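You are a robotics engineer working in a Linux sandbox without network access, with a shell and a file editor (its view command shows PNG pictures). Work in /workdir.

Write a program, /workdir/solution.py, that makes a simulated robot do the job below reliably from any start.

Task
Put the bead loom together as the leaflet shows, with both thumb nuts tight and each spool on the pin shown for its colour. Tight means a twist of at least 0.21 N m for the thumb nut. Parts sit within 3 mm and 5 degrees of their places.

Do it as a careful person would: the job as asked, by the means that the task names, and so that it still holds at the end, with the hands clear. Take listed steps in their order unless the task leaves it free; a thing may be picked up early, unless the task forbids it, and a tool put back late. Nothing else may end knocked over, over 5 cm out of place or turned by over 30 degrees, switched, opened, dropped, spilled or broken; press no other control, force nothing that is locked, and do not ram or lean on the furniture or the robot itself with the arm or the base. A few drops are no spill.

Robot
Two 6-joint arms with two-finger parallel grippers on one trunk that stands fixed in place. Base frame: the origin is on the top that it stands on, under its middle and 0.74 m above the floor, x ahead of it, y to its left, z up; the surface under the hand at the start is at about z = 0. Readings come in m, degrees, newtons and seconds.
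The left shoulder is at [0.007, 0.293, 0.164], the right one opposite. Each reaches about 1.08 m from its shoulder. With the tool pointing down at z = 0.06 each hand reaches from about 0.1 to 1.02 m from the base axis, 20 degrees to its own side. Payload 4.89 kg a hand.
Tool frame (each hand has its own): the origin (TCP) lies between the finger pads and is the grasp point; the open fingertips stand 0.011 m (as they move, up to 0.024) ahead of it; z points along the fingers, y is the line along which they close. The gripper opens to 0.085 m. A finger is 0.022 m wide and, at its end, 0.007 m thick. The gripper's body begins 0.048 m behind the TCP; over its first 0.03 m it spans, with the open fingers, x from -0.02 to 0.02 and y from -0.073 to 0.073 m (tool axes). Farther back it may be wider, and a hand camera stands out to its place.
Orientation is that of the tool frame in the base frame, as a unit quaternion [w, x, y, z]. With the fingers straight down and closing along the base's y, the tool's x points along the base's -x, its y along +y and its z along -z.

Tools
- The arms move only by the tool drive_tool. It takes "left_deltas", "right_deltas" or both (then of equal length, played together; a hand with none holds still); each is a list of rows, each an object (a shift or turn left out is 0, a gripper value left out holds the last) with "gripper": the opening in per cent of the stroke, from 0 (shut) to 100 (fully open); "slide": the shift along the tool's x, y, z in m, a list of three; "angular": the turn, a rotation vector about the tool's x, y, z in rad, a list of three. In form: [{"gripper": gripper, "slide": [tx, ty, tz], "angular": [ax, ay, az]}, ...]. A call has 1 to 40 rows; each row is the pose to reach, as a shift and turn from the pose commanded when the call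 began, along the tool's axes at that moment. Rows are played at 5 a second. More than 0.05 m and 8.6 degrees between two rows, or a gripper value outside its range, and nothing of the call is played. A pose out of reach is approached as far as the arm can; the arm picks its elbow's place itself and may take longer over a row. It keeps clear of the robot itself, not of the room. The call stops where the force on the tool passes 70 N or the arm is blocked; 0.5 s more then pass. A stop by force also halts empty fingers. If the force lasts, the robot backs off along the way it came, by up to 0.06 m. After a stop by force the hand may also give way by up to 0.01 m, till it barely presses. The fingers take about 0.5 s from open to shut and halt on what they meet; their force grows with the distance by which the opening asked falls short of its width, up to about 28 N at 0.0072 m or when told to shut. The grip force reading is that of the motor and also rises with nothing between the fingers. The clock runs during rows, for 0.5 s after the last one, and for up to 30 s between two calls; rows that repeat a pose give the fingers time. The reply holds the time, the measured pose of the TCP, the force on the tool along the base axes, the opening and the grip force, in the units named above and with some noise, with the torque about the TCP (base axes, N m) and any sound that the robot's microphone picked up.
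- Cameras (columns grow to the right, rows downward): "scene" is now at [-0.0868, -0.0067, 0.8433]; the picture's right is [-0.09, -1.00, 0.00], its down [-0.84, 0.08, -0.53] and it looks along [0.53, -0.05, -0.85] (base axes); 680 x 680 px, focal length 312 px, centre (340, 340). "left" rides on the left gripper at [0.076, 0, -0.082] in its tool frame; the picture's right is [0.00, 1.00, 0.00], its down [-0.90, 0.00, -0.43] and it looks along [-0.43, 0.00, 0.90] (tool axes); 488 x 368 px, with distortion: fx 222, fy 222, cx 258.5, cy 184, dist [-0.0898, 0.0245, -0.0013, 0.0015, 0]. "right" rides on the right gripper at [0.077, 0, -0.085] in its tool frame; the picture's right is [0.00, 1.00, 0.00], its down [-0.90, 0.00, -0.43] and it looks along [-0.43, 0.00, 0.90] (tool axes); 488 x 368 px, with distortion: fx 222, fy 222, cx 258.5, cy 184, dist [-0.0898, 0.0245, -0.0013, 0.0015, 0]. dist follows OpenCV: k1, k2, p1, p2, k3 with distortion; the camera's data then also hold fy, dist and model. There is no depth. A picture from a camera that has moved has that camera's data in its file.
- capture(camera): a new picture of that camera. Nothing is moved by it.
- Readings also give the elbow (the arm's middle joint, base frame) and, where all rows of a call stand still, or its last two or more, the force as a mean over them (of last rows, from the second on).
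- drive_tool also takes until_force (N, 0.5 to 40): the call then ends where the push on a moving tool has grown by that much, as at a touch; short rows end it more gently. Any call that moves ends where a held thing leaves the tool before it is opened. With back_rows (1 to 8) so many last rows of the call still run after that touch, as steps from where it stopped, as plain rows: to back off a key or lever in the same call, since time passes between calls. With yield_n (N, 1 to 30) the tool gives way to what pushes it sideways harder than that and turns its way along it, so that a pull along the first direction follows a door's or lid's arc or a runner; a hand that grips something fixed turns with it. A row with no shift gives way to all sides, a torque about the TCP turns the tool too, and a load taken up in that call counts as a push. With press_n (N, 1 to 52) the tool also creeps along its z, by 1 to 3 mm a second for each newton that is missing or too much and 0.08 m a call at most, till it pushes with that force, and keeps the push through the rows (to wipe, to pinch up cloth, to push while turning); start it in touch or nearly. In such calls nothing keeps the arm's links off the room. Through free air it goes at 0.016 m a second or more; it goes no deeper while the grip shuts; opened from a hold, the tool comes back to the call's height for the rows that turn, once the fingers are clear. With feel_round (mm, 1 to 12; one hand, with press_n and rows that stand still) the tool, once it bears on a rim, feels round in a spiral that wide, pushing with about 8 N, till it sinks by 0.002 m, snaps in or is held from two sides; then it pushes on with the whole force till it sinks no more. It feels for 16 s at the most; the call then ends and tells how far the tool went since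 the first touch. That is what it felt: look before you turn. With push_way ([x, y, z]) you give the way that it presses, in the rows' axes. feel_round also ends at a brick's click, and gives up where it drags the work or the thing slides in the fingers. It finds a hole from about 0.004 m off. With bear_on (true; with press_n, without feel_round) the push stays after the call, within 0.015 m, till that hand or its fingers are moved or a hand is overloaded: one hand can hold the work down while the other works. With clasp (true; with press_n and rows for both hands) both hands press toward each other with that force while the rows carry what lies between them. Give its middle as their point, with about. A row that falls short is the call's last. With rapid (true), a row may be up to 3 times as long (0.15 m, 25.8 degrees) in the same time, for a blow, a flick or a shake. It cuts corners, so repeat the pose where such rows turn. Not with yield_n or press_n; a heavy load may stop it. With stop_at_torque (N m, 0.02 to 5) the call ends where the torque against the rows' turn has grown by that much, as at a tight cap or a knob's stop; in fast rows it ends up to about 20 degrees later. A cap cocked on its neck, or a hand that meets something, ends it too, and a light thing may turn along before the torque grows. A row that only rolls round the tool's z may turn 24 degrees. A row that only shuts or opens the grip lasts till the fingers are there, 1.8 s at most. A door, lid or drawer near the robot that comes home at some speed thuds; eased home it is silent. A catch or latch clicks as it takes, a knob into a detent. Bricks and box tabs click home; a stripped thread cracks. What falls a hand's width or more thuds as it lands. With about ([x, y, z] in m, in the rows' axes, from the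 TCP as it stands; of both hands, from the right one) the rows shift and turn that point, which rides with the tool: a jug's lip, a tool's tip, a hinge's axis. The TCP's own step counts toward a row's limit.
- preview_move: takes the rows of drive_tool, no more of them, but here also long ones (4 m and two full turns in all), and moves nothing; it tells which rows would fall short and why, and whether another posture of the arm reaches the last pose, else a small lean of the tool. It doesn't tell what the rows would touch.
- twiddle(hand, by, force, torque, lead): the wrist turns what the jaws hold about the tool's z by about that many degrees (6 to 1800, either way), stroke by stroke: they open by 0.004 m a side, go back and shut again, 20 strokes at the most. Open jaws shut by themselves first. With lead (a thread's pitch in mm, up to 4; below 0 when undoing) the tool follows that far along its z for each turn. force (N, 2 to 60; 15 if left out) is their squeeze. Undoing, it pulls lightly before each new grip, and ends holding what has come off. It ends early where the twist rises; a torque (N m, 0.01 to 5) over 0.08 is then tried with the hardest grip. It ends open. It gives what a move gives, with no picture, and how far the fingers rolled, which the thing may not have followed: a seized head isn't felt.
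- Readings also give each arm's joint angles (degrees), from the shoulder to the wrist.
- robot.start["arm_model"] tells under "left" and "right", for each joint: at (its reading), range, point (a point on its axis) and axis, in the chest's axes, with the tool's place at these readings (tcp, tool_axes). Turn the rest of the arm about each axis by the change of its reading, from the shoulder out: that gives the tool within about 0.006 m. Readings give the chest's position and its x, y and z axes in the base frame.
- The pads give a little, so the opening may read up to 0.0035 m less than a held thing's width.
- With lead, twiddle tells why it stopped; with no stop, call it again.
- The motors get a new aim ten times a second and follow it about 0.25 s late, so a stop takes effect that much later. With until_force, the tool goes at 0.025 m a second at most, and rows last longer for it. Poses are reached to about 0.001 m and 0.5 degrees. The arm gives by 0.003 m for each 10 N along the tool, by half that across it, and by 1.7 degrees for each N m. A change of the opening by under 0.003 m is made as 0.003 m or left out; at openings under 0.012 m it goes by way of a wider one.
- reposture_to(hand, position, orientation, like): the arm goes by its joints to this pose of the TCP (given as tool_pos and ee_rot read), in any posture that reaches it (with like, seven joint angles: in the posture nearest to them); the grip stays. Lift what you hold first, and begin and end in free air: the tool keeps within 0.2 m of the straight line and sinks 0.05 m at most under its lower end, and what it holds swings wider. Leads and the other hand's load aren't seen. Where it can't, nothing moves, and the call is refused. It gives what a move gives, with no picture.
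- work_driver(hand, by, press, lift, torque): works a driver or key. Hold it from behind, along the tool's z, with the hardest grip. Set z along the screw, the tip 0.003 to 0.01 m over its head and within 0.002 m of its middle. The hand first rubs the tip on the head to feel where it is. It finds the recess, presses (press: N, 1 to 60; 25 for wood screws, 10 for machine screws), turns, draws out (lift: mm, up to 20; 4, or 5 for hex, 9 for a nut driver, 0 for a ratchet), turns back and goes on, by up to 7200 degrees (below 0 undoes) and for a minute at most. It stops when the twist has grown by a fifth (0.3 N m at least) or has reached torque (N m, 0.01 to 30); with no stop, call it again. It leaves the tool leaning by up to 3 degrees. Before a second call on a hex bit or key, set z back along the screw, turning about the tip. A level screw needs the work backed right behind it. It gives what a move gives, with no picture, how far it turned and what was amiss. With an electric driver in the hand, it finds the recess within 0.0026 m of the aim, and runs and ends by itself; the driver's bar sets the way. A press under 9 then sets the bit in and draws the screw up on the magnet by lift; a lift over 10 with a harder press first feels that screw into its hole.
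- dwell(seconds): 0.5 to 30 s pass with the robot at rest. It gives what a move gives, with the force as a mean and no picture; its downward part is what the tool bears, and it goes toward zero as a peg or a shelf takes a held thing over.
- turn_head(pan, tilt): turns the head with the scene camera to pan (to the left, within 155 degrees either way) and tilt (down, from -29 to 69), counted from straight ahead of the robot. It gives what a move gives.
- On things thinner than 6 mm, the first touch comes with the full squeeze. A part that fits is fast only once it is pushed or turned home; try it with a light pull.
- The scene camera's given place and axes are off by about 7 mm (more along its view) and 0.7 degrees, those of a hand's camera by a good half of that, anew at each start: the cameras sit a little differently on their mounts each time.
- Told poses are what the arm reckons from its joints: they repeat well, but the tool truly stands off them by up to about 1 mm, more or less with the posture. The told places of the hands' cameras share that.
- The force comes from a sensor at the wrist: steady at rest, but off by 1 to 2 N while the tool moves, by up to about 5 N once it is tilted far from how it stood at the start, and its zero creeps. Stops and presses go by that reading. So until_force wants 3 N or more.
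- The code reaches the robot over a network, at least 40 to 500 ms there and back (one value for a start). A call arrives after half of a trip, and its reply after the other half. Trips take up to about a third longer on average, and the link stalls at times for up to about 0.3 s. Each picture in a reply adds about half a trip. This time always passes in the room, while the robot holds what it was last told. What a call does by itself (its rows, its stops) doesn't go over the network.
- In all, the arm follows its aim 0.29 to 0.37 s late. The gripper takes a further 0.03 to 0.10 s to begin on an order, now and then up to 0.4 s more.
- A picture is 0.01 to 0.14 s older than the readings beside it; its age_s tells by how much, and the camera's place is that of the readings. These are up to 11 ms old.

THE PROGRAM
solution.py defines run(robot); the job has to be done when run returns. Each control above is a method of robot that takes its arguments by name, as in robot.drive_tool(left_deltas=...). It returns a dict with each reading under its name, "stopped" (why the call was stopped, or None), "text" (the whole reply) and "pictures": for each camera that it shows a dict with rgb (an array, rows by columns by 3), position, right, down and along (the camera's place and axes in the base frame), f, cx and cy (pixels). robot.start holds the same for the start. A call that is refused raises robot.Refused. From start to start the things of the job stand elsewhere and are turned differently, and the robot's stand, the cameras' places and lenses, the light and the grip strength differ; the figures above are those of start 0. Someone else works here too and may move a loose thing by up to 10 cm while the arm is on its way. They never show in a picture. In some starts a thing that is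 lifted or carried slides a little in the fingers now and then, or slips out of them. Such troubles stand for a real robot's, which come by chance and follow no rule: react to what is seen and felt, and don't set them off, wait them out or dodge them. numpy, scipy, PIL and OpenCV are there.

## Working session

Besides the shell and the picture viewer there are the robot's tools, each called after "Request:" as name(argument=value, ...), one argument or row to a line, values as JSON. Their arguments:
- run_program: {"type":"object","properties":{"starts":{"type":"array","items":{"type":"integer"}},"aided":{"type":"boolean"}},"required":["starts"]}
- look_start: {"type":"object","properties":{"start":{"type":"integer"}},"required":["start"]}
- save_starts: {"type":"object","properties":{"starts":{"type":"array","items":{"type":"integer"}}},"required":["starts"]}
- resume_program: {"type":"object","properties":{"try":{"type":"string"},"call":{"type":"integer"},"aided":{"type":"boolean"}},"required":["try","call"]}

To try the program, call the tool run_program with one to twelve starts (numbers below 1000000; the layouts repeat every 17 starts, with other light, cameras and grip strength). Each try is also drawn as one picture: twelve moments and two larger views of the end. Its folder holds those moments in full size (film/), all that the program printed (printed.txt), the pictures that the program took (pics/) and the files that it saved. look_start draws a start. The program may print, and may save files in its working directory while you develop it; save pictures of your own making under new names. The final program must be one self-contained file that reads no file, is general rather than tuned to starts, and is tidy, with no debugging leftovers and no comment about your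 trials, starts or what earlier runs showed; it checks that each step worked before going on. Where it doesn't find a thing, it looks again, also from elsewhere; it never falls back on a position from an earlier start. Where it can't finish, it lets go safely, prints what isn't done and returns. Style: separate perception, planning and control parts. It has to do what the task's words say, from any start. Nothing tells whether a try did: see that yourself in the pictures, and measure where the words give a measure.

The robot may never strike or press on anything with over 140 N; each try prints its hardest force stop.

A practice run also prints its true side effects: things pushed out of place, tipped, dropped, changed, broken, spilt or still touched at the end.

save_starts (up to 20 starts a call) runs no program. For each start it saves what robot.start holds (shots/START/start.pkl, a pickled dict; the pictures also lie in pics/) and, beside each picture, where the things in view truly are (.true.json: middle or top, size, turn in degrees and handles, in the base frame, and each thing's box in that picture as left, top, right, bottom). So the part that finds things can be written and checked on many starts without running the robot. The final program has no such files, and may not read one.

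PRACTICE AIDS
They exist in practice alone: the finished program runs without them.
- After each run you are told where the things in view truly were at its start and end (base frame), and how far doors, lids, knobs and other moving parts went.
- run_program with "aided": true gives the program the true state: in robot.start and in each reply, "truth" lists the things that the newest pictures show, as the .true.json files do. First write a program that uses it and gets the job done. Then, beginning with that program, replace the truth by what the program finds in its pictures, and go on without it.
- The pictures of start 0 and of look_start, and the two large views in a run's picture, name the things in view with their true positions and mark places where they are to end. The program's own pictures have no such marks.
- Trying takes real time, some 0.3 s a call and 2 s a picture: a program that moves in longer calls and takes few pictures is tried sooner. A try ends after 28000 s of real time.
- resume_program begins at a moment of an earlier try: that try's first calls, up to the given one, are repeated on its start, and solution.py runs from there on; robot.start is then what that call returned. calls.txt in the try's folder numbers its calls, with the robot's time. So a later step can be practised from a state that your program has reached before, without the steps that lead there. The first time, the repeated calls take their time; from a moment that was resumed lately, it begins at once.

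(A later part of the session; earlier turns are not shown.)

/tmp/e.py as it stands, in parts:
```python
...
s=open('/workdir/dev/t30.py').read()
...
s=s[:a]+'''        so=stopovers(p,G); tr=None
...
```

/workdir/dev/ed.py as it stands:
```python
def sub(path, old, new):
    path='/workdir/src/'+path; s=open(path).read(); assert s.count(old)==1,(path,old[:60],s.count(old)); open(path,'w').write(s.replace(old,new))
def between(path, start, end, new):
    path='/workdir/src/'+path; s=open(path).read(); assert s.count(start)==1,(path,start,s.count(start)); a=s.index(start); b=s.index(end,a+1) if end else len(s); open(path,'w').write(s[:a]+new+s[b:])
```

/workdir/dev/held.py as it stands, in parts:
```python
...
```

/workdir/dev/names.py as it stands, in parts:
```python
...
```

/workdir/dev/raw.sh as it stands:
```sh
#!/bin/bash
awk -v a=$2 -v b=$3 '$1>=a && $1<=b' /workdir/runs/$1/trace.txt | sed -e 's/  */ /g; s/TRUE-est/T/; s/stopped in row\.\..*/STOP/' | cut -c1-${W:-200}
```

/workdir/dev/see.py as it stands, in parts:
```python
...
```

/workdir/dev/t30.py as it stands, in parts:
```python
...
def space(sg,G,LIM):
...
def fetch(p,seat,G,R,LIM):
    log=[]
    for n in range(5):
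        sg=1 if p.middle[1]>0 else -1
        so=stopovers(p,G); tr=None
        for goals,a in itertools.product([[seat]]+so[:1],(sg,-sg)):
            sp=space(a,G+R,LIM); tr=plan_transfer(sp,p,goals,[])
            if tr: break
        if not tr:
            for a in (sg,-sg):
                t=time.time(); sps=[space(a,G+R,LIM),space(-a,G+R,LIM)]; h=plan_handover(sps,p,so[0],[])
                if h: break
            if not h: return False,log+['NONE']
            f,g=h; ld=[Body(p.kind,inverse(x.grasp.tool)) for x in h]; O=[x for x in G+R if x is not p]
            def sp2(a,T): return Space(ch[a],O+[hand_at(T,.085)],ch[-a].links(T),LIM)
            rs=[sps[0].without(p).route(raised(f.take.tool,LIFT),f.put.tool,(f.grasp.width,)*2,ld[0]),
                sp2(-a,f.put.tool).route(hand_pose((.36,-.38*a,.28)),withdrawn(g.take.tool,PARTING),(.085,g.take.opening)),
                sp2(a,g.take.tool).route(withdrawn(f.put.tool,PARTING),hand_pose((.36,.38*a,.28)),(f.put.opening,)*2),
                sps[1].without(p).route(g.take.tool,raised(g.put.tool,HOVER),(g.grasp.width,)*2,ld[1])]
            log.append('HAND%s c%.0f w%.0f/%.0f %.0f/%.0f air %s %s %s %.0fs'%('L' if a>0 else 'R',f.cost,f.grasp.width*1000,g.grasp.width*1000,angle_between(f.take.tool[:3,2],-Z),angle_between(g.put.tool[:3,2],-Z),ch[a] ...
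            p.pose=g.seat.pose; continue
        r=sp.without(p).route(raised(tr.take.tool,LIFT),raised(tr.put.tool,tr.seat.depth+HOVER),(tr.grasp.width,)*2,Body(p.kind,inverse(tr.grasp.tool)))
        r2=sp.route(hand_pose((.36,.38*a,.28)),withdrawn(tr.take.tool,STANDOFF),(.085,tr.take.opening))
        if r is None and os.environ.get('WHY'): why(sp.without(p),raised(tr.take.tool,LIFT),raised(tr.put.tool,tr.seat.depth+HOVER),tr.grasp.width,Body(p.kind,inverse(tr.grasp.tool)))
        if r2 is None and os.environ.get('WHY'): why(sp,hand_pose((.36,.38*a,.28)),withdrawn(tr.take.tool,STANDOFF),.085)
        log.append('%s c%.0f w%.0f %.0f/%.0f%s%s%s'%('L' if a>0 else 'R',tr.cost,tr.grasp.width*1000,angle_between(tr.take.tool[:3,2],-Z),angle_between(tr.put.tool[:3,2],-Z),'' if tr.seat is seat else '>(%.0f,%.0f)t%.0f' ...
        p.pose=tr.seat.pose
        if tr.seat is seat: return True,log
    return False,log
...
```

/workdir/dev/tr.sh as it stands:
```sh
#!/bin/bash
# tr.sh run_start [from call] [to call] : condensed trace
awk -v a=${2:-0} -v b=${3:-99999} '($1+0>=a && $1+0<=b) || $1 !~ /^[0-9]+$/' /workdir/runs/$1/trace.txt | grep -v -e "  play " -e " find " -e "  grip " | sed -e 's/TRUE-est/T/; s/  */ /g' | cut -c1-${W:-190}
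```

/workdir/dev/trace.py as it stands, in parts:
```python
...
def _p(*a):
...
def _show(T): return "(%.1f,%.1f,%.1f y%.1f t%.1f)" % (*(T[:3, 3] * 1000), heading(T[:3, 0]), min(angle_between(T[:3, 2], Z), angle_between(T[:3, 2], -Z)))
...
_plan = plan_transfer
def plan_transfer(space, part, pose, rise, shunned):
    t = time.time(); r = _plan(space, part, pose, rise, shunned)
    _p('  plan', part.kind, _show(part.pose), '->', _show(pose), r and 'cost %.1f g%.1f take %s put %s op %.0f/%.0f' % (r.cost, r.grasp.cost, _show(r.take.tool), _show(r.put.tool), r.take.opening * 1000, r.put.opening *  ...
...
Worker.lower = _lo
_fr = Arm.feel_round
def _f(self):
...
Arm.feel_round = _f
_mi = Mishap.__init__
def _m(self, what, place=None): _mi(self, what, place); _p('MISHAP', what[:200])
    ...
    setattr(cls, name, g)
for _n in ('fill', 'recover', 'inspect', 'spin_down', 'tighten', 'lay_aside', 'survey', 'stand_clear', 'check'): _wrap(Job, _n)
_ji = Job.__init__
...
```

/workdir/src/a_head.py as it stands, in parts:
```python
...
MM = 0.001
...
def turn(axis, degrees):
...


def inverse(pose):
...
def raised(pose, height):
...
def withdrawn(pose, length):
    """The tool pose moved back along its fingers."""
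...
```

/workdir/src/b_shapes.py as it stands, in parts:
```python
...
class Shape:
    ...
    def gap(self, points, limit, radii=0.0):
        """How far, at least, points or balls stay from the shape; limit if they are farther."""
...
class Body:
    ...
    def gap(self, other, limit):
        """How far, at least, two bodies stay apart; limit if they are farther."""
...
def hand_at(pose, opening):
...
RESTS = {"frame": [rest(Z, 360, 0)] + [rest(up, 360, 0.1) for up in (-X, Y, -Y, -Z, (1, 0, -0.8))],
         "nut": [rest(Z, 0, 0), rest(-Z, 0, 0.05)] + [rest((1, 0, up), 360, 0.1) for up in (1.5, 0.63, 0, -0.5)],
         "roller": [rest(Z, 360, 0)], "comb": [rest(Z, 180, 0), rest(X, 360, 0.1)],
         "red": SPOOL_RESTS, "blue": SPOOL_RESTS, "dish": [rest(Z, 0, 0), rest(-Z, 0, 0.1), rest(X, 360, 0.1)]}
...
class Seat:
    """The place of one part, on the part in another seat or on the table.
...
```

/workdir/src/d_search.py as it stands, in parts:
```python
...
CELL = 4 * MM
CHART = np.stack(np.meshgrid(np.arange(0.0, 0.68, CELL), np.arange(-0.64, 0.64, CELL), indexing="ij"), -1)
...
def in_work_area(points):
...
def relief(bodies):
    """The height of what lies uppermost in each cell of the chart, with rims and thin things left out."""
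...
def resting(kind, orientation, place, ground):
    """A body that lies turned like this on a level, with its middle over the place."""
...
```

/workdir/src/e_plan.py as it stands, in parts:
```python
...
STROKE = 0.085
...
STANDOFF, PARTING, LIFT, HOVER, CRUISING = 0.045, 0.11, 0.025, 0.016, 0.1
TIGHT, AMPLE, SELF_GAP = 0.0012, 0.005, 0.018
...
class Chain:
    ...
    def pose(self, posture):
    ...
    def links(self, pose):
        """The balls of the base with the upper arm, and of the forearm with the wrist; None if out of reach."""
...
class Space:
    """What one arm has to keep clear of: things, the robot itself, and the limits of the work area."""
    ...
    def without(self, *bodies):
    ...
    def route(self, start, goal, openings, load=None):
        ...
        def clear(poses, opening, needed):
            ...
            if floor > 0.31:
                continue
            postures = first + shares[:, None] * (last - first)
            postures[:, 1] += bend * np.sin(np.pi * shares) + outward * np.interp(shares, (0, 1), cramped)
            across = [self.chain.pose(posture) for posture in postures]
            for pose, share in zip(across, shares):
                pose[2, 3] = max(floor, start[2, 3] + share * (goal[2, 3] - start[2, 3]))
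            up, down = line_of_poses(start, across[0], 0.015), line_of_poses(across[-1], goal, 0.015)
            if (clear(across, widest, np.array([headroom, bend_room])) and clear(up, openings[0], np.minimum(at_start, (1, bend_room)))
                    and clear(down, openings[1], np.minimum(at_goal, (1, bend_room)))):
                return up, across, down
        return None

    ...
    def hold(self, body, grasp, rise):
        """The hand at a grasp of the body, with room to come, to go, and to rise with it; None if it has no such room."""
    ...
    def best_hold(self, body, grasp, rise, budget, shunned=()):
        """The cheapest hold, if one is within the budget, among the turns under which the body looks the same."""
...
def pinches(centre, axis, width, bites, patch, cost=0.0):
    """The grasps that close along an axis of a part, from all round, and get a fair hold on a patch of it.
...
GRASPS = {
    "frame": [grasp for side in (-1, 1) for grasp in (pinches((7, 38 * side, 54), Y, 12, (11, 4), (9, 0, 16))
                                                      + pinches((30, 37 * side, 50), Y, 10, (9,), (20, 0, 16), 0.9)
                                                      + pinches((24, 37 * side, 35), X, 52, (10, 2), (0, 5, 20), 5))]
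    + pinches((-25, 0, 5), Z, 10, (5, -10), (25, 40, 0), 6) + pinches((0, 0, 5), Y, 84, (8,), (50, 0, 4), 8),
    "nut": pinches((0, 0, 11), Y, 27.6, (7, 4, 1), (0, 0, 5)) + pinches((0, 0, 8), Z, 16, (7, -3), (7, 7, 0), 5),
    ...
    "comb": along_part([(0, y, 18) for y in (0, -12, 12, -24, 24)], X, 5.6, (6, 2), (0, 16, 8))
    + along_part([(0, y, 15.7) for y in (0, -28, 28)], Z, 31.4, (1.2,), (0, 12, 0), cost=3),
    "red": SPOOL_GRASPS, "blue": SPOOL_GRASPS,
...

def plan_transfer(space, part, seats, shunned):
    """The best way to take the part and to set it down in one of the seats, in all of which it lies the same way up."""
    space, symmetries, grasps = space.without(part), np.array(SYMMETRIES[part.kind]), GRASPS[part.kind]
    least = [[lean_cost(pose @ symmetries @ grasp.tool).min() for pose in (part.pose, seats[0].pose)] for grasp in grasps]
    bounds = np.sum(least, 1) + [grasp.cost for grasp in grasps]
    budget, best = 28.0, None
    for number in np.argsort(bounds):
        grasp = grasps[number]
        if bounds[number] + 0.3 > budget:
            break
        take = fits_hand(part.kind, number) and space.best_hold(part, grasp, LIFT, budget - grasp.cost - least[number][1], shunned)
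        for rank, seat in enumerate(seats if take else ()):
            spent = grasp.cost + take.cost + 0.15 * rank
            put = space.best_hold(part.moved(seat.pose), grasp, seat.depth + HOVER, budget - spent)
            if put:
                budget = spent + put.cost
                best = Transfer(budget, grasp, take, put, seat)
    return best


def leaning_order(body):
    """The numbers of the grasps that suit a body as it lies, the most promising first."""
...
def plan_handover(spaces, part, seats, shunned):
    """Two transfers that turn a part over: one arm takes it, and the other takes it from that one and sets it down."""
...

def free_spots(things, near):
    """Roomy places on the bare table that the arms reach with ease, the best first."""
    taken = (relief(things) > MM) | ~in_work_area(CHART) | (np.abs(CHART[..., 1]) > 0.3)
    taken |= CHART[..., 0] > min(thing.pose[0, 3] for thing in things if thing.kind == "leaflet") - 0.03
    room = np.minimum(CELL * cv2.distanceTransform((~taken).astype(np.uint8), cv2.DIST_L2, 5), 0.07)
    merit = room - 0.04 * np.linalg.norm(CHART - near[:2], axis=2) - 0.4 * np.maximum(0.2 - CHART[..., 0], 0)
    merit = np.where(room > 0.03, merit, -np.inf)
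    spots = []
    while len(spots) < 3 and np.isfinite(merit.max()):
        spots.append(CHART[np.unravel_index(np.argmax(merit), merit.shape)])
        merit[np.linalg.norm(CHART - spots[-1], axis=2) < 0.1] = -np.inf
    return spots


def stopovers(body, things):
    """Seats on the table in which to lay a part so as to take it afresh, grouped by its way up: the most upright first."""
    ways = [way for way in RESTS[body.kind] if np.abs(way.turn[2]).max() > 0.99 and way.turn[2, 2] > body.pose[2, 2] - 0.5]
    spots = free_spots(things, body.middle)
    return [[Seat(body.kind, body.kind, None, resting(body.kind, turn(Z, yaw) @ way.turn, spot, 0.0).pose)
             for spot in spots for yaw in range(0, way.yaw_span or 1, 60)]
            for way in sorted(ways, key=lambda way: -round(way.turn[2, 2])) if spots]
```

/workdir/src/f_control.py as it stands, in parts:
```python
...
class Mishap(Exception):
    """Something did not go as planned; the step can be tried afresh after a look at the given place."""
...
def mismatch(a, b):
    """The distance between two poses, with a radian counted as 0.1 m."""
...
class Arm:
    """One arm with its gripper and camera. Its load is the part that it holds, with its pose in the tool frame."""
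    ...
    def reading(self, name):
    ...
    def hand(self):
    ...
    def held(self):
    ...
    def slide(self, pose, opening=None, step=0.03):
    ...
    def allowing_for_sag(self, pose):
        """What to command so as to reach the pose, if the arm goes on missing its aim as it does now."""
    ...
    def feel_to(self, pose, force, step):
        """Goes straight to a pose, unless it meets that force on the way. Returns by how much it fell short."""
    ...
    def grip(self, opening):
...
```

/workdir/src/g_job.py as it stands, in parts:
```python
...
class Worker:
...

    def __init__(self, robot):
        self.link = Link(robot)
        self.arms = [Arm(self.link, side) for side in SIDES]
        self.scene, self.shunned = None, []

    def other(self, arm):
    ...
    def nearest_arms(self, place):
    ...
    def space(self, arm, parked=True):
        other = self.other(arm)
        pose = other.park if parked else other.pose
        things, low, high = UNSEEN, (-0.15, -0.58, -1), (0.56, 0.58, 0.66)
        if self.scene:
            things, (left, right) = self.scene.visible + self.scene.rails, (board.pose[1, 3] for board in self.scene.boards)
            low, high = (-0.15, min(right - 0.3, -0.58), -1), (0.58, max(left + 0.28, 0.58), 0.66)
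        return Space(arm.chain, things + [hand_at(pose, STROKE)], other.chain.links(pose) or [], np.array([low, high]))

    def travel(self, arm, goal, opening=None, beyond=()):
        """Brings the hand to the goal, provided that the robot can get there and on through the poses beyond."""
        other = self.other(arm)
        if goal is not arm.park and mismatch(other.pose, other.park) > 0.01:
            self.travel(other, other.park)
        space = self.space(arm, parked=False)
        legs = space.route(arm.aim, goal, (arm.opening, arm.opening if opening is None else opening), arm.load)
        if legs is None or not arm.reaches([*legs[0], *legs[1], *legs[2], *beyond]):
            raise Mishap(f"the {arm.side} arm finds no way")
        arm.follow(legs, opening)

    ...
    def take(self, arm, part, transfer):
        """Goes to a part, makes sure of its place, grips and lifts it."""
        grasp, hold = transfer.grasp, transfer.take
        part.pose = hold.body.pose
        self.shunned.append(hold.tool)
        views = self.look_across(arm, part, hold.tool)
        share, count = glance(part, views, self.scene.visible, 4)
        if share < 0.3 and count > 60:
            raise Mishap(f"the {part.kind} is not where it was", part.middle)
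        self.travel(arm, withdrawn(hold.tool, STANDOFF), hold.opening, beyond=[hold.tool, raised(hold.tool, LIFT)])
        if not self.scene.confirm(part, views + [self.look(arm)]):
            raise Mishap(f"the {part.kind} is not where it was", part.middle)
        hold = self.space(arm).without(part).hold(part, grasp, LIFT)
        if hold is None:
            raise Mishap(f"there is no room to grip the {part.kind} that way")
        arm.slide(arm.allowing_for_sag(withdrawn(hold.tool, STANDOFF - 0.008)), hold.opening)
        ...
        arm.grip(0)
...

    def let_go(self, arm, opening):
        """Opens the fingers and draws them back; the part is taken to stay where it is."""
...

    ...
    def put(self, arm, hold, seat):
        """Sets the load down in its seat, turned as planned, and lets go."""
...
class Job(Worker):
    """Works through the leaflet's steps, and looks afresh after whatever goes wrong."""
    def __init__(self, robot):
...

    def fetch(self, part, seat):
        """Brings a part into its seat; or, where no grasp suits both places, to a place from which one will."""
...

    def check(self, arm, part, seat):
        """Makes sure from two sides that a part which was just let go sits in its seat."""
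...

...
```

```bash
cd /workdir; python3 - <<'E'
exec(open('/workdir/dev/ed.py').read())
between('e_plan.py','def free_spots(',None,'''def free_spots(things, near):
    """Roomy places on the bare table that the arms reach with ease, the best first."""
    taken = (relief(things) > MM) | ~in_work_area(CHART) | (np.abs(CHART[..., 1]) > 0.3)
    taken |= CHART[..., 0] > min(thing.pose[0, 3] for thing in things if thing.kind == "leaflet") - 0.015
    room = np.minimum(CELL * cv2.distanceTransform((~taken).astype(np.uint8), cv2.DIST_L2, 5), 0.07)
    merit = room - 0.04 * np.linalg.norm(CHART - near[:2], axis=2) - 0.6 * np.maximum(0.23 - np.linalg.norm(CHART, axis=2), 0)
    merit = np.where(room > 0.028, merit, -np.inf)
    spots = []
    while len(spots) < 4 and np.isfinite(merit.max()):
        spots.append(CHART[np.unravel_index(np.argmax(merit), merit.shape)])
        merit[np.linalg.norm(CHART - spots[-1], axis=2) < 0.1] = -np.inf
    return spots


def stopovers(body, things):
    """Seats on the table in which to lay a part so as to take it afresh, grouped by its way up: the most upright first."""
    ways = [way for way in RESTS[body.kind] if np.abs(way.turn[2]).max() > 0.99 and way.turn[2, 2] > body.pose[2, 2] - 0.5]
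    spots, groups = free_spots(things, body.middle), []
    for way in sorted(ways, key=lambda way: -round(way.turn[2, 2])):
        laid = [resting(body.kind, turn(Z, yaw) @ way.turn, spot, 0.0) for spot in spots for yaw in range(0, way.yaw_span or 1, 45)]
        groups.append([Seat(body.kind, body.kind, None, option.pose) for option in laid
                       if all(option.gap(thing, 0.012) >= 0.012 for thing in things if thing is not body)])
    return [group for group in groups if group]
''')
sub('e_plan.py','clear(up, openings[0], np.minimum(at_start, (1, bend_room)))','clear(up, openings[0], np.minimum(at_start, (2 * AMPLE, bend_room)))')
sub('e_plan.py','clear(down, openings[1], np.minimum(at_goal, (1, bend_room)))','clear(down, openings[1], np.minimum(at_goal, (2 * AMPLE, bend_room)))')
sub('e_plan.py','for y in (0, -28, 28)], Z, 31.4, (1.2,), (0, 12, 0), cost=3),','''for y in (0, -14, 14, -28, 28, -40, 40)], Z, 31.4, (1.2,), (0, 12, 0), cost=3)
    + pinches((0, 0, 13), Y, 83, (1.2,), (0, 0, 13), 9),''')
t=open('/workdir/dev/t30.py').read()
t=t.replace("            if not h: return False,log+['NONE']","""            if not h:
                sp=space(sg,G+R,LIM).without(p); bl=[k.kind for k in sp.things if k.kind not in('hand','leaflet') and p.gap(k,.06)<.06 and any(sp.without(k).best_hold(p,GRASPS[p.kind][n],LIFT,20) for n in itertools.islice(leaning_order(p),30))]
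                return False,log+['NONE unless '+','.join(bl)]""")
open('/workdir/dev/t30.py','w').write(t)
E
(timeout 500 python3 dev/t30.py 5 70 comb > /tmp/o1.txt 2>&1 & timeout 500 python3 dev/t30.py 7 40 roller,red,frame,nut > /tmp/o2.txt 2>&1; wait); grep -c ^ok /tmp/o1.txt /tmp/o2.txt;  cat /tmp/o1.txt /tmp/o2.txt | grep -e '^  ' -e FAIL -e NO -e Err -e File -e '[.x][.x]x' -e 'x[.x][.x]' | sed "s/  */ /g; s/'//g" | cut -c1-170 | head -60
```

```text
/tmp/o1.txt:61
/tmp/o2.txt:34
ok 7 comb w1 [269 216 12] y74 HANDL c2 w31/6 0/0 air [ 6. -45. -8.] [-40. 22. 114.] ...x 2s | R c1 w6 0/0 2s
ok 7 comb w1 [269 258 12] y-94 HANDL c2 w31/6 0/0 air [ -40. -22. -114.] [ 7. 45. 9.] ...x 1s | R c1 w6 0/0 2s
FAIL 11 comb w1 [ 245 -309 12] y116 NONE unless 2s
FAIL 1 comb w1 [ 273 -381 12] y116 NONE unless 2s
FAIL 4 comb w1 [232 342 12] y-107 NONE unless 2s
FAIL 4 comb w1 [197 303 12] y83 NONE unless 2s
FAIL 15 comb w1 [ 293 -425 12] y-84 NONE unless board 2s
FAIL 0 comb w1 [ 262 -450 12] y88 NONE unless 2s
ok 7 comb w1 [246 221 12] y155 HANDL c2 w31/6 0/0 air [ 6. -45. -8.] [-40. 22. 114.] ...x 2s | R c1 w6 0/0 3s
FAIL 15 comb w1 [ 283 -412 12] y84 NONE unless 3s
FAIL 4 comb w1 [203 369 12] y-77 NONE unless 2s
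FAIL 4 comb w1 [264 389 12] y145 NONE unless board 2s
ok 4 frame w3 [285 312 53] y60 L c12 w52 45/45 NOROUTE 2s
ok 4 red w0 [ 198 -205 27] y179 R c1 w27 15/15 NOROUTE NOAPPROACH 8s
FAIL 6 nut w1 [268 89 36] y142 NONE unless frame 18s
FAIL 2 nut w1 [225 -81 36] y-114 NONE unless frame 15s
FAIL 10 nut w1 [ 316 -209 36] y-178 NONE unless frame 16s
FAIL 1 nut w1 [ 255 -119 36] y-62 NONE unless frame 13s
FAIL 4 nut w4 [215 -49 42] y-56 NONE unless frame 20s
FAIL 3 nut w1 [ 259 -158 8] y28 NONE unless 6s
```

```bash
cd /workdir; python3 - <<'E'
exec(open('/workdir/dev/ed.py').read())
sub('g_job.py','''        return Space(arm.chain, things + [hand_at(pose, STROKE)], other.chain.links(pose) or [], np.array([low, high]))
''','''        things = things + [hand_at(pose, STROKE)] + ([other.held] if other.load else [])
        return Space(arm.chain, things, other.chain.links(pose) or [], np.array([low, high]))
''')
sub('g_job.py','''        if goal is not arm.park and mismatch(other.pose, other.park) > 0.01:''','''        if goal is not arm.park and not other.load and mismatch(other.pose, other.park) > 0.01:''')
sub('g_job.py','''    def let_go(self, arm, opening):''','''    def hand_over(self, giver, given, transfer):
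        """Brings the load to a hold in mid air, where the other hand takes it."""
        taker, grasp = self.other(giver), transfer.grasp
        self.travel(giver, given.tool)
        tool = giver.pose @ inverse(given.tool) @ transfer.take.tool
        self.travel(taker, withdrawn(tool, PARTING), transfer.take.opening, beyond=[tool])
        taker.slide(taker.allowing_for_sag(withdrawn(tool, 0.03)), step=0.015)
        if giver.holding and taker.feel_to(tool, 4, 3 * MM) < 3 * MM:
            taker.grip(0)
            taker.load, taker.grip_width = giver.load.moved(inverse(grasp.tool)), grasp.width
        self.active, free, opening = (taker, giver, given.opening) if taker.holding else (giver, taker, transfer.take.opening)
        free.load = None
        free.grip(opening)
        free.slide(withdrawn(free.aim, PARTING), step=0.015)
        self.travel(free, free.park)
        if self.active is giver:
            raise Mishap("the other hand did not get hold of the part", giver.held.middle)

    def let_go(self, arm, opening):''')
sub('g_job.py','''        self.scene, self.shunned = None, []
''','''        self.active, self.scene, self.shunned = self.arms[1], None, []
''')
sub('g_job.py','''    def __init__(self, robot):
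        super().__init__(robot)
        self.active = self.arms[1]

''','')
sub('g_job.py','''        part.pose = hold.body.pose
        self.shunned''','''        self.active, part.pose = arm, hold.body.pose
        self.shunned''')
between('g_job.py','    def fetch(','    def check(','''    def move_part(self, part, seats):
        """Brings a part into one of the seats with one hand. Returns the part and the seat, or None if no grasp suits both."""
        for arm in self.nearest_arms(part.middle):
            transfer = plan_transfer(self.space(arm), part, seats, self.shunned)
            if transfer:
                self.take(arm, part, transfer)
                return self.put(arm, transfer.put, transfer.seat), transfer.seat
        return None

    def turn_over(self, part, seats):
        """Brings a part into one of the seats by way of both hands. Returns the same."""
        for arm in self.nearest_arms(part.middle):
            transfers = plan_handover([self.space(arm), self.space(self.other(arm))], part, seats, self.shunned)
            if transfers:
                first, second = transfers
                self.take(arm, part, first)
                self.hand_over(arm, first.put, second)
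                return self.put(self.active, second.put, second.seat), second.seat
        return None

    def fetch(self, part, seat):
        """Brings a part into its seat; or, where no grasp suits both places, to a place from which one will."""
        moved = self.move_part(part, [seat])
        if moved:
            return self.check(self.active, *moved)
        for seats in stopovers(part, self.scene.visible):
            if self.move_part(part, seats) or self.turn_over(part, seats):
                return None
        raise Mishap(f"the {part.kind} cannot be gripped where it lies", part.middle)

''')
t=open('/workdir/dev/trace.py').read()
a=t.index("def plan_transfer("); b=t.index("_OFF =")
t=t[:a]+'''def plan_transfer(space, part, seats, shunned):
    t = time.time(); r = _plan(space, part, seats, shunned)
    _p('  plan', part.kind, _show(part.pose), r and '-> %s cost %.1f g%.1f w%.0f take %s put %s op %.0f/%.0f' % (_show(r.seat.pose), r.cost, r.grasp.cost, r.grasp.width * 1000, _show(r.take.tool), _show(r.put.tool), r.take.opening * 1000, r.put.opening * 1000), '%.1fs' % (time.time() - t)); return r
'''+t[b:]
a=t.index("_fr = Arm.feel_round"); b=t.index("_mi = Mishap")
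t=t[:a]+'''_fr = Arm.press_down
def _f(self, force, rows, **o):
    z = self.pose[2, 3]; _fr(self, force, rows, **o); _p('   felt' if o else '   pressed', 'by %.1f' % ((z - self.pose[2, 3]) * 1000), 'F', np.array(self.reading('contact_force')), 'op %.1f' % (self.opening * 1000))
Arm.press_down = _f
_DROP, _FAST = [], False
_fo = Arm.follow
def _fol(self, legs, opening=None):
    if self.load and self.load.kind in _DROP and len(legs) == 3 and len(legs[1]) > 5:
        _DROP.remove(self.load.kind); k = int(len(legs[1]) * np.random.default_rng(_S['n'] + int(1e4 * self.pose[0, 3])).uniform(.1, .9)) + 1
        _fo(self, [legs[0], legs[1][:k]]); self.grip(self.opening + .012); self.grip_width = 0.0
        raise Mishap('DEV DROP ' + self.load.kind, self.pose[:3, 3])
    _fo(self, legs, opening)
Arm.follow = _fol
_so = Job.screw_on
def _sc(self, seat):
    if _FAST: seat.thread, seat.place = 0, raised(seat.place, seat.thread)
    else: _so(self, seat)
Job.screw_on = _sc
'''+t[b:]
t=t.replace("'stand_clear', 'check')","'stand_clear', 'check', 'hand_over')")
open('/workdir/dev/trace.py','w').write(t)
open('/workdir/dev/opt.py','w').write("_DROP, _FAST = ['comb', 'comb', 'roller', 'nut', 'frame', 'red', 'dish'], True\n")
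E
dev/build.sh dev/trace.py dev/opt.py; dev/build.sh >/dev/null; python3 dev/names.py;  dev/build.sh dev/trace.py dev/opt.py; python3 dev/held.py 014_start21 014_start24 014_start32 011_start1 2>&1 | awk '{print}' | sed 's/  */ /g; s/\[ /[/g' | cut -c3-110
```

```text
2182 solution.py
unused ['run']
unused methods []
2182 solution.py
rt21 52 frame True 0.82/232 prior err [0.1 -1.1 0.8] post [0.1 -1.7 1.3] rot 0.4 tilt 0 true 1
rt21 75 frame True 0.63/231 prior err [0.8 0.2 1.1] post [-0. 1.1 1.3] rot 0.3 tilt 0 true 0
rt21 97 nut True 0.57/27 prior err [-0.1 -0.8 0.1] post [-0.1 -0.8 0.1] rot 0.0 tilt 0 true 1
rt21 180 nut True 0.76/29 prior err [0.2 -0.1 0.5] post [0.2 -0.1 0.5] rot 0.0 tilt 0 true 0
rt21 274 roller True 0.60/159 prior err [1.5 0.2 -0.3] post [1.5 0.2 -0.3] rot 0.0 tilt 180 true 7
rt21 298 roller True 0.74/167 prior err [-0.2 0.3 -0.2] post [-0.2 0.3 -0.2] rot 0.0 tilt 0 true 7
rt21 320 comb True 0.40/52 prior err [0.1 -0.3 0.3] post [0.1 -0.3 0.3] rot 0.0 tilt 0 true 0
rt21 347 comb True 0.54/59 prior err [0.2 -0.1 0.4] post [0.2 -0.1 0.4] rot 0.0 tilt 0 true 0
rt21 371 red True 0.53/55 prior err [-0. -0.6 0. ] post [-0. -0.6 0. ] rot 0.0 tilt 0 true 0
rt21 394 blue True 0.44/98 prior err [1.1 -0.5 -0.1] post [1.1 -0.5 -0.1] rot 0.0 tilt 0 true 1
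rt21 417 dish True 0.48/117 prior err [0.7 0.5 0.1] post [0.7 0.5 0.1] rot 0.0 tilt 0 true 0
rt24 52 frame True 0.77/239 prior err [-0.2 -0.1 1.3] post [0. 0.2 1.8] rot 0.4 tilt 0 true 1
rt24 75 frame True 0.62/220 prior err [-0.4 -0.4 0.2] post [0.3 -0.8 0.8] rot 0.3 tilt 0 true 0
rt24 97 nut True 0.79/33 prior err [-0.6 0.8 -1. ] post [-0.6 0.8 -1. ] rot 0.0 tilt 0 true 0
rt24 180 nut True 0.65/36 prior err [0.5 -0.1 -0.2] post [0.5 -0.1 -0.2] rot 0.0 tilt 0 true 0
rt24 273 roller True 0.83/121 prior err [0.5 0. 0. ] post [0.5 0. 0. ] rot 0.0 tilt 180 true 117
rt24 296 roller True 0.67/146 prior err [-0.7 -0.2 -1.1] post [-0.7 -0.2 -1.1] rot 0.0 tilt 180 true 7
rt24 443 comb True 0.23/46 prior err [-0.8 -0. -0.3] post [-0.8 -0. -0.3] rot 0.0 tilt 0 true 1
rt24 463 red True 0.49/98 prior err [-0.4 -0. 0.6] post [-0.4 -0. 0.6] rot 0.0 tilt 0 true 3
rt24 488 blue True 0.24/99 prior err [-1.9 -0.2 -1. ] post [-1.9 -0.2 -1. ] rot 0.0 tilt 0 true 8
rt24 520 blue True 0.58/70 prior err [0.5 0.9 0.1] post [0.5 0.9 0.1] rot 0.0 tilt 180 true 1
rt24 560 dish True 0.30/191 prior err [-4.7 -1.1 0.7] post [0.5 -1.1 -2.3] rot 0.0 tilt 0 true 40
rt24 592 dish True 0.29/165 prior err [0.4 0.3 0.5] post [0.4 0.3 0.5] rot 0.0 tilt 0 true 0
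rt32 53 frame True 0.61/245 prior err [0.9 0. 1.4] post [-0.4 -0.4 1.5] rot 0.6 tilt 0 true 0
rt32 76 frame True 0.73/235 prior err [0.8 -0.5 1.2] post [1.4 -0.1 1.3] rot 0.1 tilt 0 true 0
rt32 98 nut True 0.88/33 prior err [1.5 -0.1 -0.9] post [1.5 -0.1 -0.9] rot 0.0 tilt 0 true 0
rt32 181 nut True 0.18/35 prior err [-1.1 -0.3 -0.3] post [-1.1 -0.3 -0.3] rot 0.0 tilt 0 true 1
rt32 275 roller True 0.58/147 prior err [1.3 -0.7 -0.9] post [1.3 -0.7 -0.9] rot 0.0 tilt 180 true 4
rt32 298 roller True 0.65/157 prior err [2.3 0. -0.9] post [2.3 0. -0.9] rot 0.0 tilt 180 true 7
rt32 319 comb True 0.45/46 prior err [1.2 0.1 -0.6] post [1.2 0.1 -0.6] rot 0.0 tilt 0 true 0
rt32 342 comb True 0.29/48 prior err [1.8 0.2 1.1] post [4. 0.2 -7.2] rot 0.0 tilt 0 true 0
rt32 366 red True 0.59/58 prior err [0.5 -0.1 0.1] post [0.5 -0.1 0.1] rot 0.0 tilt 180 true 0
rt32 390 blue True 0.38/104 prior err [1. 0.6 0.9] post [1. 0.6 0.9] rot 0.0 tilt 0 true 179
rt32 415 dish True 0.39/166 prior err [-0.9 -0.4 2.1] post [-0.9 -0.4 2.1] rot 0.0 tilt 0 true 0
art1 49 frame True 0.78/242 prior err [0.2 0.4 6.9] post [1.2 0.9 1.8] rot 0.3 tilt 0 true 0
art1 80 frame True 0.64/253 prior err [0.5 0.4 5.5] post [-0.4 0.9 0.3] rot 0.7 tilt 1 true 1
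art1 97 nut True 0.57/34 prior err [-0. -0.5 -0.5] post [-0. -0.5 -0.5] rot 0.0 tilt 0 true 1
```

Request:
run_program(
  starts=[36,37],
  aided=true,
)

```text
start 36: the program ran to its end; ended at 1548 s after 729 calls; force stops 1, the hardest at 70 N; side effects: none; picture: runs/015_start36/film.png
truly, at the start (base frame, m): loom bed middle [0.27, 0.01, 0.024], turned -110.0 degrees; end frame middle [0.385, 0.272, 0.044], turned 0.0 degrees; warp roller middle [0.385, 0.364, 0.021], turned -90.0 degrees; spring comb middle [0.385, 0.43, 0.025], turned -90.0 degrees; thread spool middle [0.264, 0.275, 0.027], turned -75.0 degrees; end frame middle [0.385, -0.242, 0.044], turned 0.0 degrees; warp roller middle [0.385, -0.334, 0.021], turned -90.0 degrees; spring comb middle [0.385, -0.4, 0.025], turned -90.0 degrees; thread spool middle [0.261, -0.311, 0.027], turned 119.0 degrees; bead dish middle [0.279, -0.372, 0.019], turned -90.0 degrees; thumb nut middle [0.279, 0.38, 0.017], turned 75.0 degrees; thumb nut middle [0.298, -0.213, 0.017], turned 21.0 degrees; leaflet middle [0.577, 0.009, 0.133], turned -89.0 degrees; parts board middle [0.345, -0.31, 0.009], turned -90.0 degrees
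truly, at the end (base frame, m): loom bed middle [0.261, 0.01, 0.024], turned -113.0 degrees; end frame middle [0.217, -0.096, 0.053], turned -113.0 degrees; warp roller middle [0.318, 0.144, 0.068], turned -113.0 degrees; spring comb middle [0.213, -0.101, 0.088], turned -113.0 degrees; thread spool middle [0.279, -0.038, 0.036], turned 172.0 degrees; end frame middle [0.306, 0.115, 0.053], turned 67.0 degrees; warp roller middle [0.203, -0.124, 0.068], turned 67.0 degrees; spring comb middle [0.29, -0.134, 0.003], turned 156.0 degrees; thread spool middle [0.309, 0.031, 0.036], turned -5.0 degrees; bead dish middle [0.239, 0.02, 0.028], turned 78.0 degrees; thumb nut middle [0.294, 0.088, 0.042], turned 18.0 degrees; thumb nut middle [0.228, -0.068, 0.042], turned -96.0 degrees; parts board middle [0.345, 0.339, 0.009], turned -90.0 degrees; parts board middle [0.347, -0.304, 0.009], turned -92.0 degrees
Not done: left comb

start 37: the program ran to its end; ended at 1014 s after 526 calls; force stops 0; side effects: none; picture: runs/015_start37/film.png
truly, at the start (base frame, m): loom bed middle [0.281, 0.016, 0.024], turned -53.0 degrees; end frame middle [0.406, 0.29, 0.044], turned -99.0 degrees; warp roller middle [0.242, 0.389, 0.02], turned -60.0 degrees; spring comb middle [0.385, 0.43, 0.025], turned -90.0 degrees; thread spool middle [0.243, 0.317, 0.027], turned -55.0 degrees; end frame middle [0.378, -0.26, 0.044], turned -3.0 degrees; warp roller middle [0.372, -0.351, 0.021], turned -93.0 degrees; spring comb middle [0.369, -0.417, 0.025], turned -93.0 degrees; thread spool middle [0.263, -0.296, 0.027], turned -93.0 degrees; bead dish middle [0.264, -0.383, 0.019], turned -93.0 degrees; thumb nut middle [0.309, 0.228, 0.017], turned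 32.0 degrees; thumb nut middle [0.267, -0.236, 0.017], turned 87.0 degrees; leaflet middle [0.575, -0.024, 0.133], turned -91.0 degrees; parts board middle [0.334, -0.325, 0.009], turned -93.0 degrees; leaflet middle [0.569, -0.315, 0.813], turned -90.0 degrees; parts board middle [0.345, 0.34, 0.009], turned -90.0 degrees
truly, at the end (base frame, m): loom bed middle [0.285, 0.024, 0.024], turned -55.0 degrees; end frame middle [0.22, 0.118, 0.053], turned 125.0 degrees; warp roller middle [0.202, 0.144, 0.068], turned 125.0 degrees; spring comb middle [0.216, 0.123, 0.088], turned -55.0 degrees; thread spool middle [0.337, 0.014, 0.036], turned 129.0 degrees; end frame middle [0.351, -0.07, 0.053], turned -55.0 degrees; warp roller middle [0.369, -0.096, 0.068], turned -55.0 degrees; spring comb middle [0.355, -0.076, 0.088], turned -55.0 degrees; thread spool middle [0.293, 0.075, 0.036], turned 78.0 degrees; bead dish middle [0.266, 0.01, 0.028], turned -116.0 degrees; thumb nut middle [0.236, 0.093, 0.042], turned -6.0 degrees; thumb nut middle [0.334, -0.046, 0.042], turned -89.0 degrees; parts board middle [0.345, 0.34, 0.009], turned -90.0 degrees; parts board middle [0.334, -0.325, 0.009], turned -93.0 degrees
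The loom is put together.
```

```bash
cd /workdir; cat > dev/ov.sh <<'E'
#!/bin/bash
for r in "$@"; do echo == $r; grep -e MISHAP -e CRASH -e SOUND -e FEEL -e "## fill" -e "## hand" -e "## survey" -e "## lay" -e PREVIEW runs/$r/trace.txt | sed 's/  */ /g; s/the commanded pose.*//; s/^ //' | cut -c1-130 | awk '{k=$3" "$4" "$5" "$6" "$7; if ($4=="fill") {if (k!=f) printf "%s[%s %s %s] ", nl, $1, $5, $6; f=k; nl=""} else {if (k!=p) printf "\n   %s", $0; nl="\n"; p=k}} END {print ""}'; done
E
chmod +x dev/ov.sh; dev/ov.sh 015_start36 015_start37
```

```text
== 015_start36

   2 4 ## survey
[39 right end] 
   52 105 MISHAP DEV DROP frame
   80 171 FEEL it sank and bears again, or is held from two sides; the comm ['the left tool went since the first touch: [-0.0011, 0.0
[87 left end] 
   87 180 ## survey
[144 right thumb] 
   150 304 MISHAP there is no room to grip the nut that way
   165 337 SOUND ['heard: thud']
   165 337 MISHAP DEV DROP nut[196 left thumb] [220 left roller] 
   232 457 MISHAP the left arm was stopped: stopped in row 7 (left hand): the held thing left the tool; 
   247 503 MISHAP the roller is not where it was[278 right roller] [301 right comb] 
   314 639 SOUND ['heard: thud']
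   314 639 MISHAP DEV DROP comb
   351 705 MISHAP there is no room to grip the comb that way
   376 754 MISHAP the grip missed the comb[409 left comb] 
   409 820 ## survey
   444 870 MISHAP the comb cannot be gripped where it lies
[518 blue spool] 
   535 1112 FEEL it sank and bears again, or is held from two sides; the comm ['the left tool went since the first touch: [0.0005, 0.
[543 red spool] 
   558 1150 SOUND ['heard: thud']
   558 1150 MISHAP DEV DROP red
   585 1214 FEEL it sank and bears again, or is held from two sides; the com ['the right tool went since the first touch: [0.001, 0.0
[593 bead dish] 
   606 1255 SOUND ['heard: thud']
   606 1255 MISHAP DEV DROP dish
   625 1317 ## hand_over
   628 1326 PREVIEW left hand would fall short: row 7, 8 (row 7: the arm would meet the robot's body; short by 0.028 m and 0.0 degree
   628 1326 MISHAP the left arm finds no way
   628 1326 ## lay_aside
   660 1399 MISHAP the dish is not where it was
   701 1497 FEEL ['the right tool went since the first touch: [-0.0017, 0.0019, -0.0043]']
   709 1509 MISHAP the dish did not stay as it was set down
== 015_start37

   2 3 ## survey
[39 right end] 
   52 96 MISHAP DEV DROP frame[83 left end] 
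   102 208 FEEL ['the left tool went since the first touch: [-0.0006, 0.0007, -0.0005]']
[109 left thumb] 
   122 238 SOUND ['heard: thud']
   122 238 MISHAP DEV DROP nut
   148 296 FEEL it sank and bears again, or is held from two sides; the comm ['the left tool went since the first touch: [0.0045, -0.
   149 296 MISHAP the bed is not where it was
   149 296 ## lay_aside[188 right thumb] [213 right roller] 
   226 427 MISHAP DEV DROP roller[256 left roller] [280 left comb] 
   293 555 SOUND ['heard: thud']
   293 555 MISHAP DEV DROP comb
   312 586 ## hand_over
   315 592 SOUND ['heard: thud']
   315 592 MISHAP DEV DROP comb
   334 628 ## hand_over
[352 right comb] [374 left comb] [395 red spool] 
   408 768 SOUND ['heard: thud']
   408 768 MISHAP DEV DROP red[440 blue spool] 
   460 901 FEEL ['the left tool went since the first touch: [0.0008, 0.0005, 0.0]']
[468 bead dish] 
   483 940 SOUND ['heard: thud']
   483 940 MISHAP DEV DROP dish
```

```bash
cd /workdir; grep -n -i "force" runs/015_start36/calls.txt | grep -v -e until_force | head -5 | cut -c1-300; grep -e "passed" -e "70" runs/015_start36/trace.txt | grep -i "stopp" | grep -v until | cut -c1-250 | head; W=150 dev/tr.sh 015_start36 52 66 | head -30; dev/raw.sh 015_start36 52 87 | grep find
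```

```text
 52 105 MISHAP DEV DROP frame
 52 105 ## recover
 61 119 glance nut 0.03 171 (297.3,-214.5,9.3 y0.0 t0.0)
 61 119 ## fill right end frame
 61 119 plan frame (384.8,271.1,8.6 y-0.1 t0.0) -> (228.1,-101.0,17.9 y-110.3 t0.1) cost 0.0 g0.0 w12 take (391.8,233.1,76.1 y179.9 t0.0) put (190.1,-
 61 119 find frame None None
 61 119 find nut None None
```

```bash
cd /workdir; W=210 dev/raw.sh 015_start36 314 455 | grep -v -e "  play" -e "play " -e "settle[3-9]" -e "settle1[0-9]" -e track | awk '{k=$3" "$4" "$5" "$6; if (k!=p) print; p=k}' | head -60
```

```text
314 639 SOUND ['heard: thud']
314 639 grip 18 -> 18.1 F [ 0.1 -0.4 -0.4] 0.1
314 639 MISHAP DEV DROP comb
314 639 ## recover
323 653 find comb (345.3,-239.7,9.3 y79.2 t0.0) (0.8350555896759033, 459)
323 653 ## fill right comb
323 653 plan comb (345.3,-239.7,9.3 y79.2 t0.0) -> (225.1,-107.7,72.3 y-110.4 t0.2) cost 0.1 g0.0 w6 take (345.3,-239.7,45.7 y169.2 t0.0) put (225.2,-107.6,108.7 y159.6 t0.2) op 22/22 0.1s
329 662 settle2 comb 0.68 294 [0.62 -0.27 0.00|-0.0 -0.0 0.4] (345.7,-239.2,9.3 y79.6 t0.0) T [0.3 1.2 0. ] yaw -100.0 tilt 0
332 669 grip 0 -> 5.9 F [ 0.3 0.4 -0.4] 40.1
336 676 grip 18 -> 18.1 F [ 0.5 0.2 -0.6] 0.1
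336 676 MISHAP DEV DROP comb
336 676 ## recover
345 690 find comb (286.9,-185.9,18.1 y-72.9 t90.0) (0.6762100458145142, 472)
345 690 ## fill right comb
345 690 plan comb (286.9,-185.9,18.1 y-72.9 t90.0) None 0.1s
348 700 glance comb 0.45 131 (286.9,-185.9,18.1 y-72.9 t90.0)
351 705 settle2 comb 0.81 328 [-4.86 0.11 0.51|-0.1 24.4 -0.7] (286.5,-185.6,13.2 y-19.2 t65.6) T [ 0.2 1.3 -2.7] yaw -20.0 tilt 70
351 705 MISHAP there is no room to grip the comb that way
351 705 ## recover
351 705 ## fill right comb
351 705 plan comb (286.4,-185.8,13.2 y-19.1 t65.6) None 0.1s
358 717 settle2 comb 0.63 306 [-6.08 -0.05 2.21|-0.0 24.4 0.7] (286.8,-186.0,19.7 y101.7 t90.0) T [ 1.1 1.2 -2.7] yaw -20.0 tilt 70
358 717 MISHAP there is no room to grip the comb that way
358 717 ## recover
358 717 ## fill right comb
358 717 plan comb (286.6,-185.8,19.6 y112.8 t90.0) None 0.1s
361 722 glance comb 0.46 139 (286.6,-185.8,19.6 y112.8 t90.0)
364 727 settle2 comb 0.81 293 [6.17 0.60 0.18|-0.5 -18.5 -1.9] (286.2,-186.3,13.4 y156.6 t71.5) T [ 1. 2. -1.4] yaw -20.0 tilt 70
364 727 MISHAP there is no room to grip the comb that way
364 727 ## recover
364 727 ## fill right comb
364 727 plan comb (286.2,-186.4,13.4 y156.5 t71.5) None 0.1s
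371 742 settle2 comb 0.51 312 [-0.04 -1.29 -0.25|-0.4 -0.0 0.1] (286.8,-185.3,13.4 y156.9 t71.5) T [ 0.5 1. -1.4] yaw -20.0 tilt 70
374 750 grip 0 -> 13.7 F [-0.1 -0.7 0. ] 1.7
375 752 grip 85 -> 85.1 F [ 0. -0.9 0. ] 0.1
376 754 MISHAP the grip missed the comb
376 754 ## recover
385 767 glance comb 0.13 495 (286.6,-184.3,13.5 y153.3 t71.5)
385 767 find comb None None
385 767 ## fill right comb
385 767 plan comb (385.0,429.3,8.7 y90.0 t0.0) -> (218.7,-103.5,72.2 y-111.8 t0.2) cost 0.2 g0.0 w6 take (385.0,429.3,45.1 y-180.0 t0.0) put (218.8,-103.4,108.6 y158.2 t0.2) op 22/22 0.0s
393 783 settle2 comb 0.63 276 [-0.03 0.41 -0.05|-0.0 -0.0 1.2] (384.6,429.3,8.7 y91.2 t0.0) T [0.4 0.7 0.6] yaw -89.0 tilt 0
396 790 grip 0 -> 5.9 F [0.4 0.7 0.1] 40.1
400 800 sight comb 0.23/64 load [0.00 -0.00 -0.00|-0.0 0.0 0.0] T [-0.6 -0.3 0.9] yaw -112.0 tilt 0
403 811 pressed by 12.4 F [-0.3 2.2 5. ] op 5.9
403 811 lower comb at [ 0.21 -0.34 -0.4 ]
404 813 grip 22 -> 21.8 F [0.7 0.4 0.2] 0.0
405 815 ## check right comb
409 820 settle2 comb 0.80 245 [0.43 -0.93 -0.06|0.0 -0.0 0.0] (217.6,-104.2,72.3 y-112.1 t0.3) T [1.3 0.2 0. ] yaw -112.0 tilt 0
409 820 ## fill left comb
409 820 ## survey
444 870 find comb (302.4,-140.4,2.9 y28.5 t90.0) (0.7440544877057044, 784)
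444 870 plan comb (302.4,-140.4,2.9 y28.5 t90.0) None 0.1s
444 870 MISHAP the comb cannot be gripped where it lies
444 870 ## recover
455 908 ## fill left comb
455 908 plan comb (302.4,-140.4,2.9 y28.5 t90.0) None 0.1s
455 908 MISHAP the comb cannot be gripped where it lies
455 908 ## recover
```

```bash
cd /workdir; head -c 600 runs/015_start36/calls.txt; echo; awk '{ if ($0 ~ /70 N|passed/) print substr($0,1,260) }' runs/015_start36/calls.txt | head; W=170 dev/raw.sh 015_start36 371 376; W=170 dev/raw.sh 015_start36 46 52; S=1.3 C=3 python3 dev/see.py 015_start36:55 015_start36:58 015_start36:61 015_start36:351 015_start36:382 015_start36:385
```

```text
1 1.9 s drive_tool
2 3.6 s drive_tool
3 4.2 s preview_move
4 6.1 s drive_tool
5 6.6 s preview_move
6 8.6 s drive_tool
7 9.2 s capture
8 9.9 s preview_move
9 12.0 s drive_tool
10 12.5 s capture
11 13.1 s preview_move
12 15.9 s drive_tool
13 16.3 s capture
14 17.0 s preview_move
15 19.7 s drive_tool
16 20.2 s capture
17 20.9 s preview_move
18 24.3 s drive_tool
19 24.8 s capture
20 25.5 s preview_move
21 28.0 s drive_tool
22 28.4 s capture
23 29.1 s preview_move
24 33.4 s drive_tool
25 33.9 s preview_move
26 37.0 s drive_tool
27 37.5 s capture
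28 38.2 s preview_move
29 41.0 s drive_tool
30 41.4 s
371 742 settle2 comb 0.51 312 [-0.04 -1.29 -0.25|-0.4 -0.0 0.1] (286.8,-185.3,13.4 y156.9 t71.5) T [ 0.5 1. -1.4] yaw -20.0 tilt 70
372 745 play r 2 {} (289.2,-187.7,63.0 y-16.9 t18.5) e [ 0.29 0.03 -0.02] F [ 0.4 -1.2 0.3] Tz 0.00 op 85.1 
373 748 play r 10 {'until_force': 5} (277.6,-183.2,29.4 y-17.1 t18.9) e [-0.15 0.01 0.02] F [ 0.5 -1.4 0.3] Tz -0.01 op 85.1 STOP
374 750 grip 0 -> 13.7 F [-0.1 -0.7 0. ] 1.7
375 752 grip 85 -> 85.1 F [ 0. -0.9 0. ] 0.1
376 754 play r 5 {} (295.3,-190.9,82.1 y-17.3 t18.8) e [ 2.1 -0.99 5.06] F [-0.1 -0.8 -0.6] Tz -0.02 op 85.1 
376 754 MISHAP the grip missed the comb
376 754 ## recover
 46 92 play r 2 {} (391.0,-205.9,113.2 y179.8 t0.5) e [-0.24 -0.13 -0.17] F [ 0.7 0. -0.1] Tz 0.03 op 28.1 
 47 95 play r 10 {'until_force': 5} (391.9,-205.7,76.8 y179.8 t0.3) e [ 0.18 -0.08 -0.04] F [0.4 0.4 0. ] Tz 0.01 op 28.1 
 48 97 grip 0 -> 11.8 F [-0.8 -0.5 0. ] 40.5
 49 99 play r 4 {} (391.5,-205.5,102.0 y179.8 t0.3) e [-0.11 0.06 0.08] F [ 0.1 0.2 -1.8] Tz 0.00 op 11.8 
 51 104 play r 17 {} (348.5,-168.1,166.8 y140.7 t0.3) e [-0.09 0. -0.14] F [-0.1 -0.2 -1.6] Tz 0.02 op 11.8 
 52 105 grip 24 -> 24.1 F [-0.2 0. -0.3] 0.2
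 52 105 MISHAP DEV DROP frame
 52 105 ## recover
```

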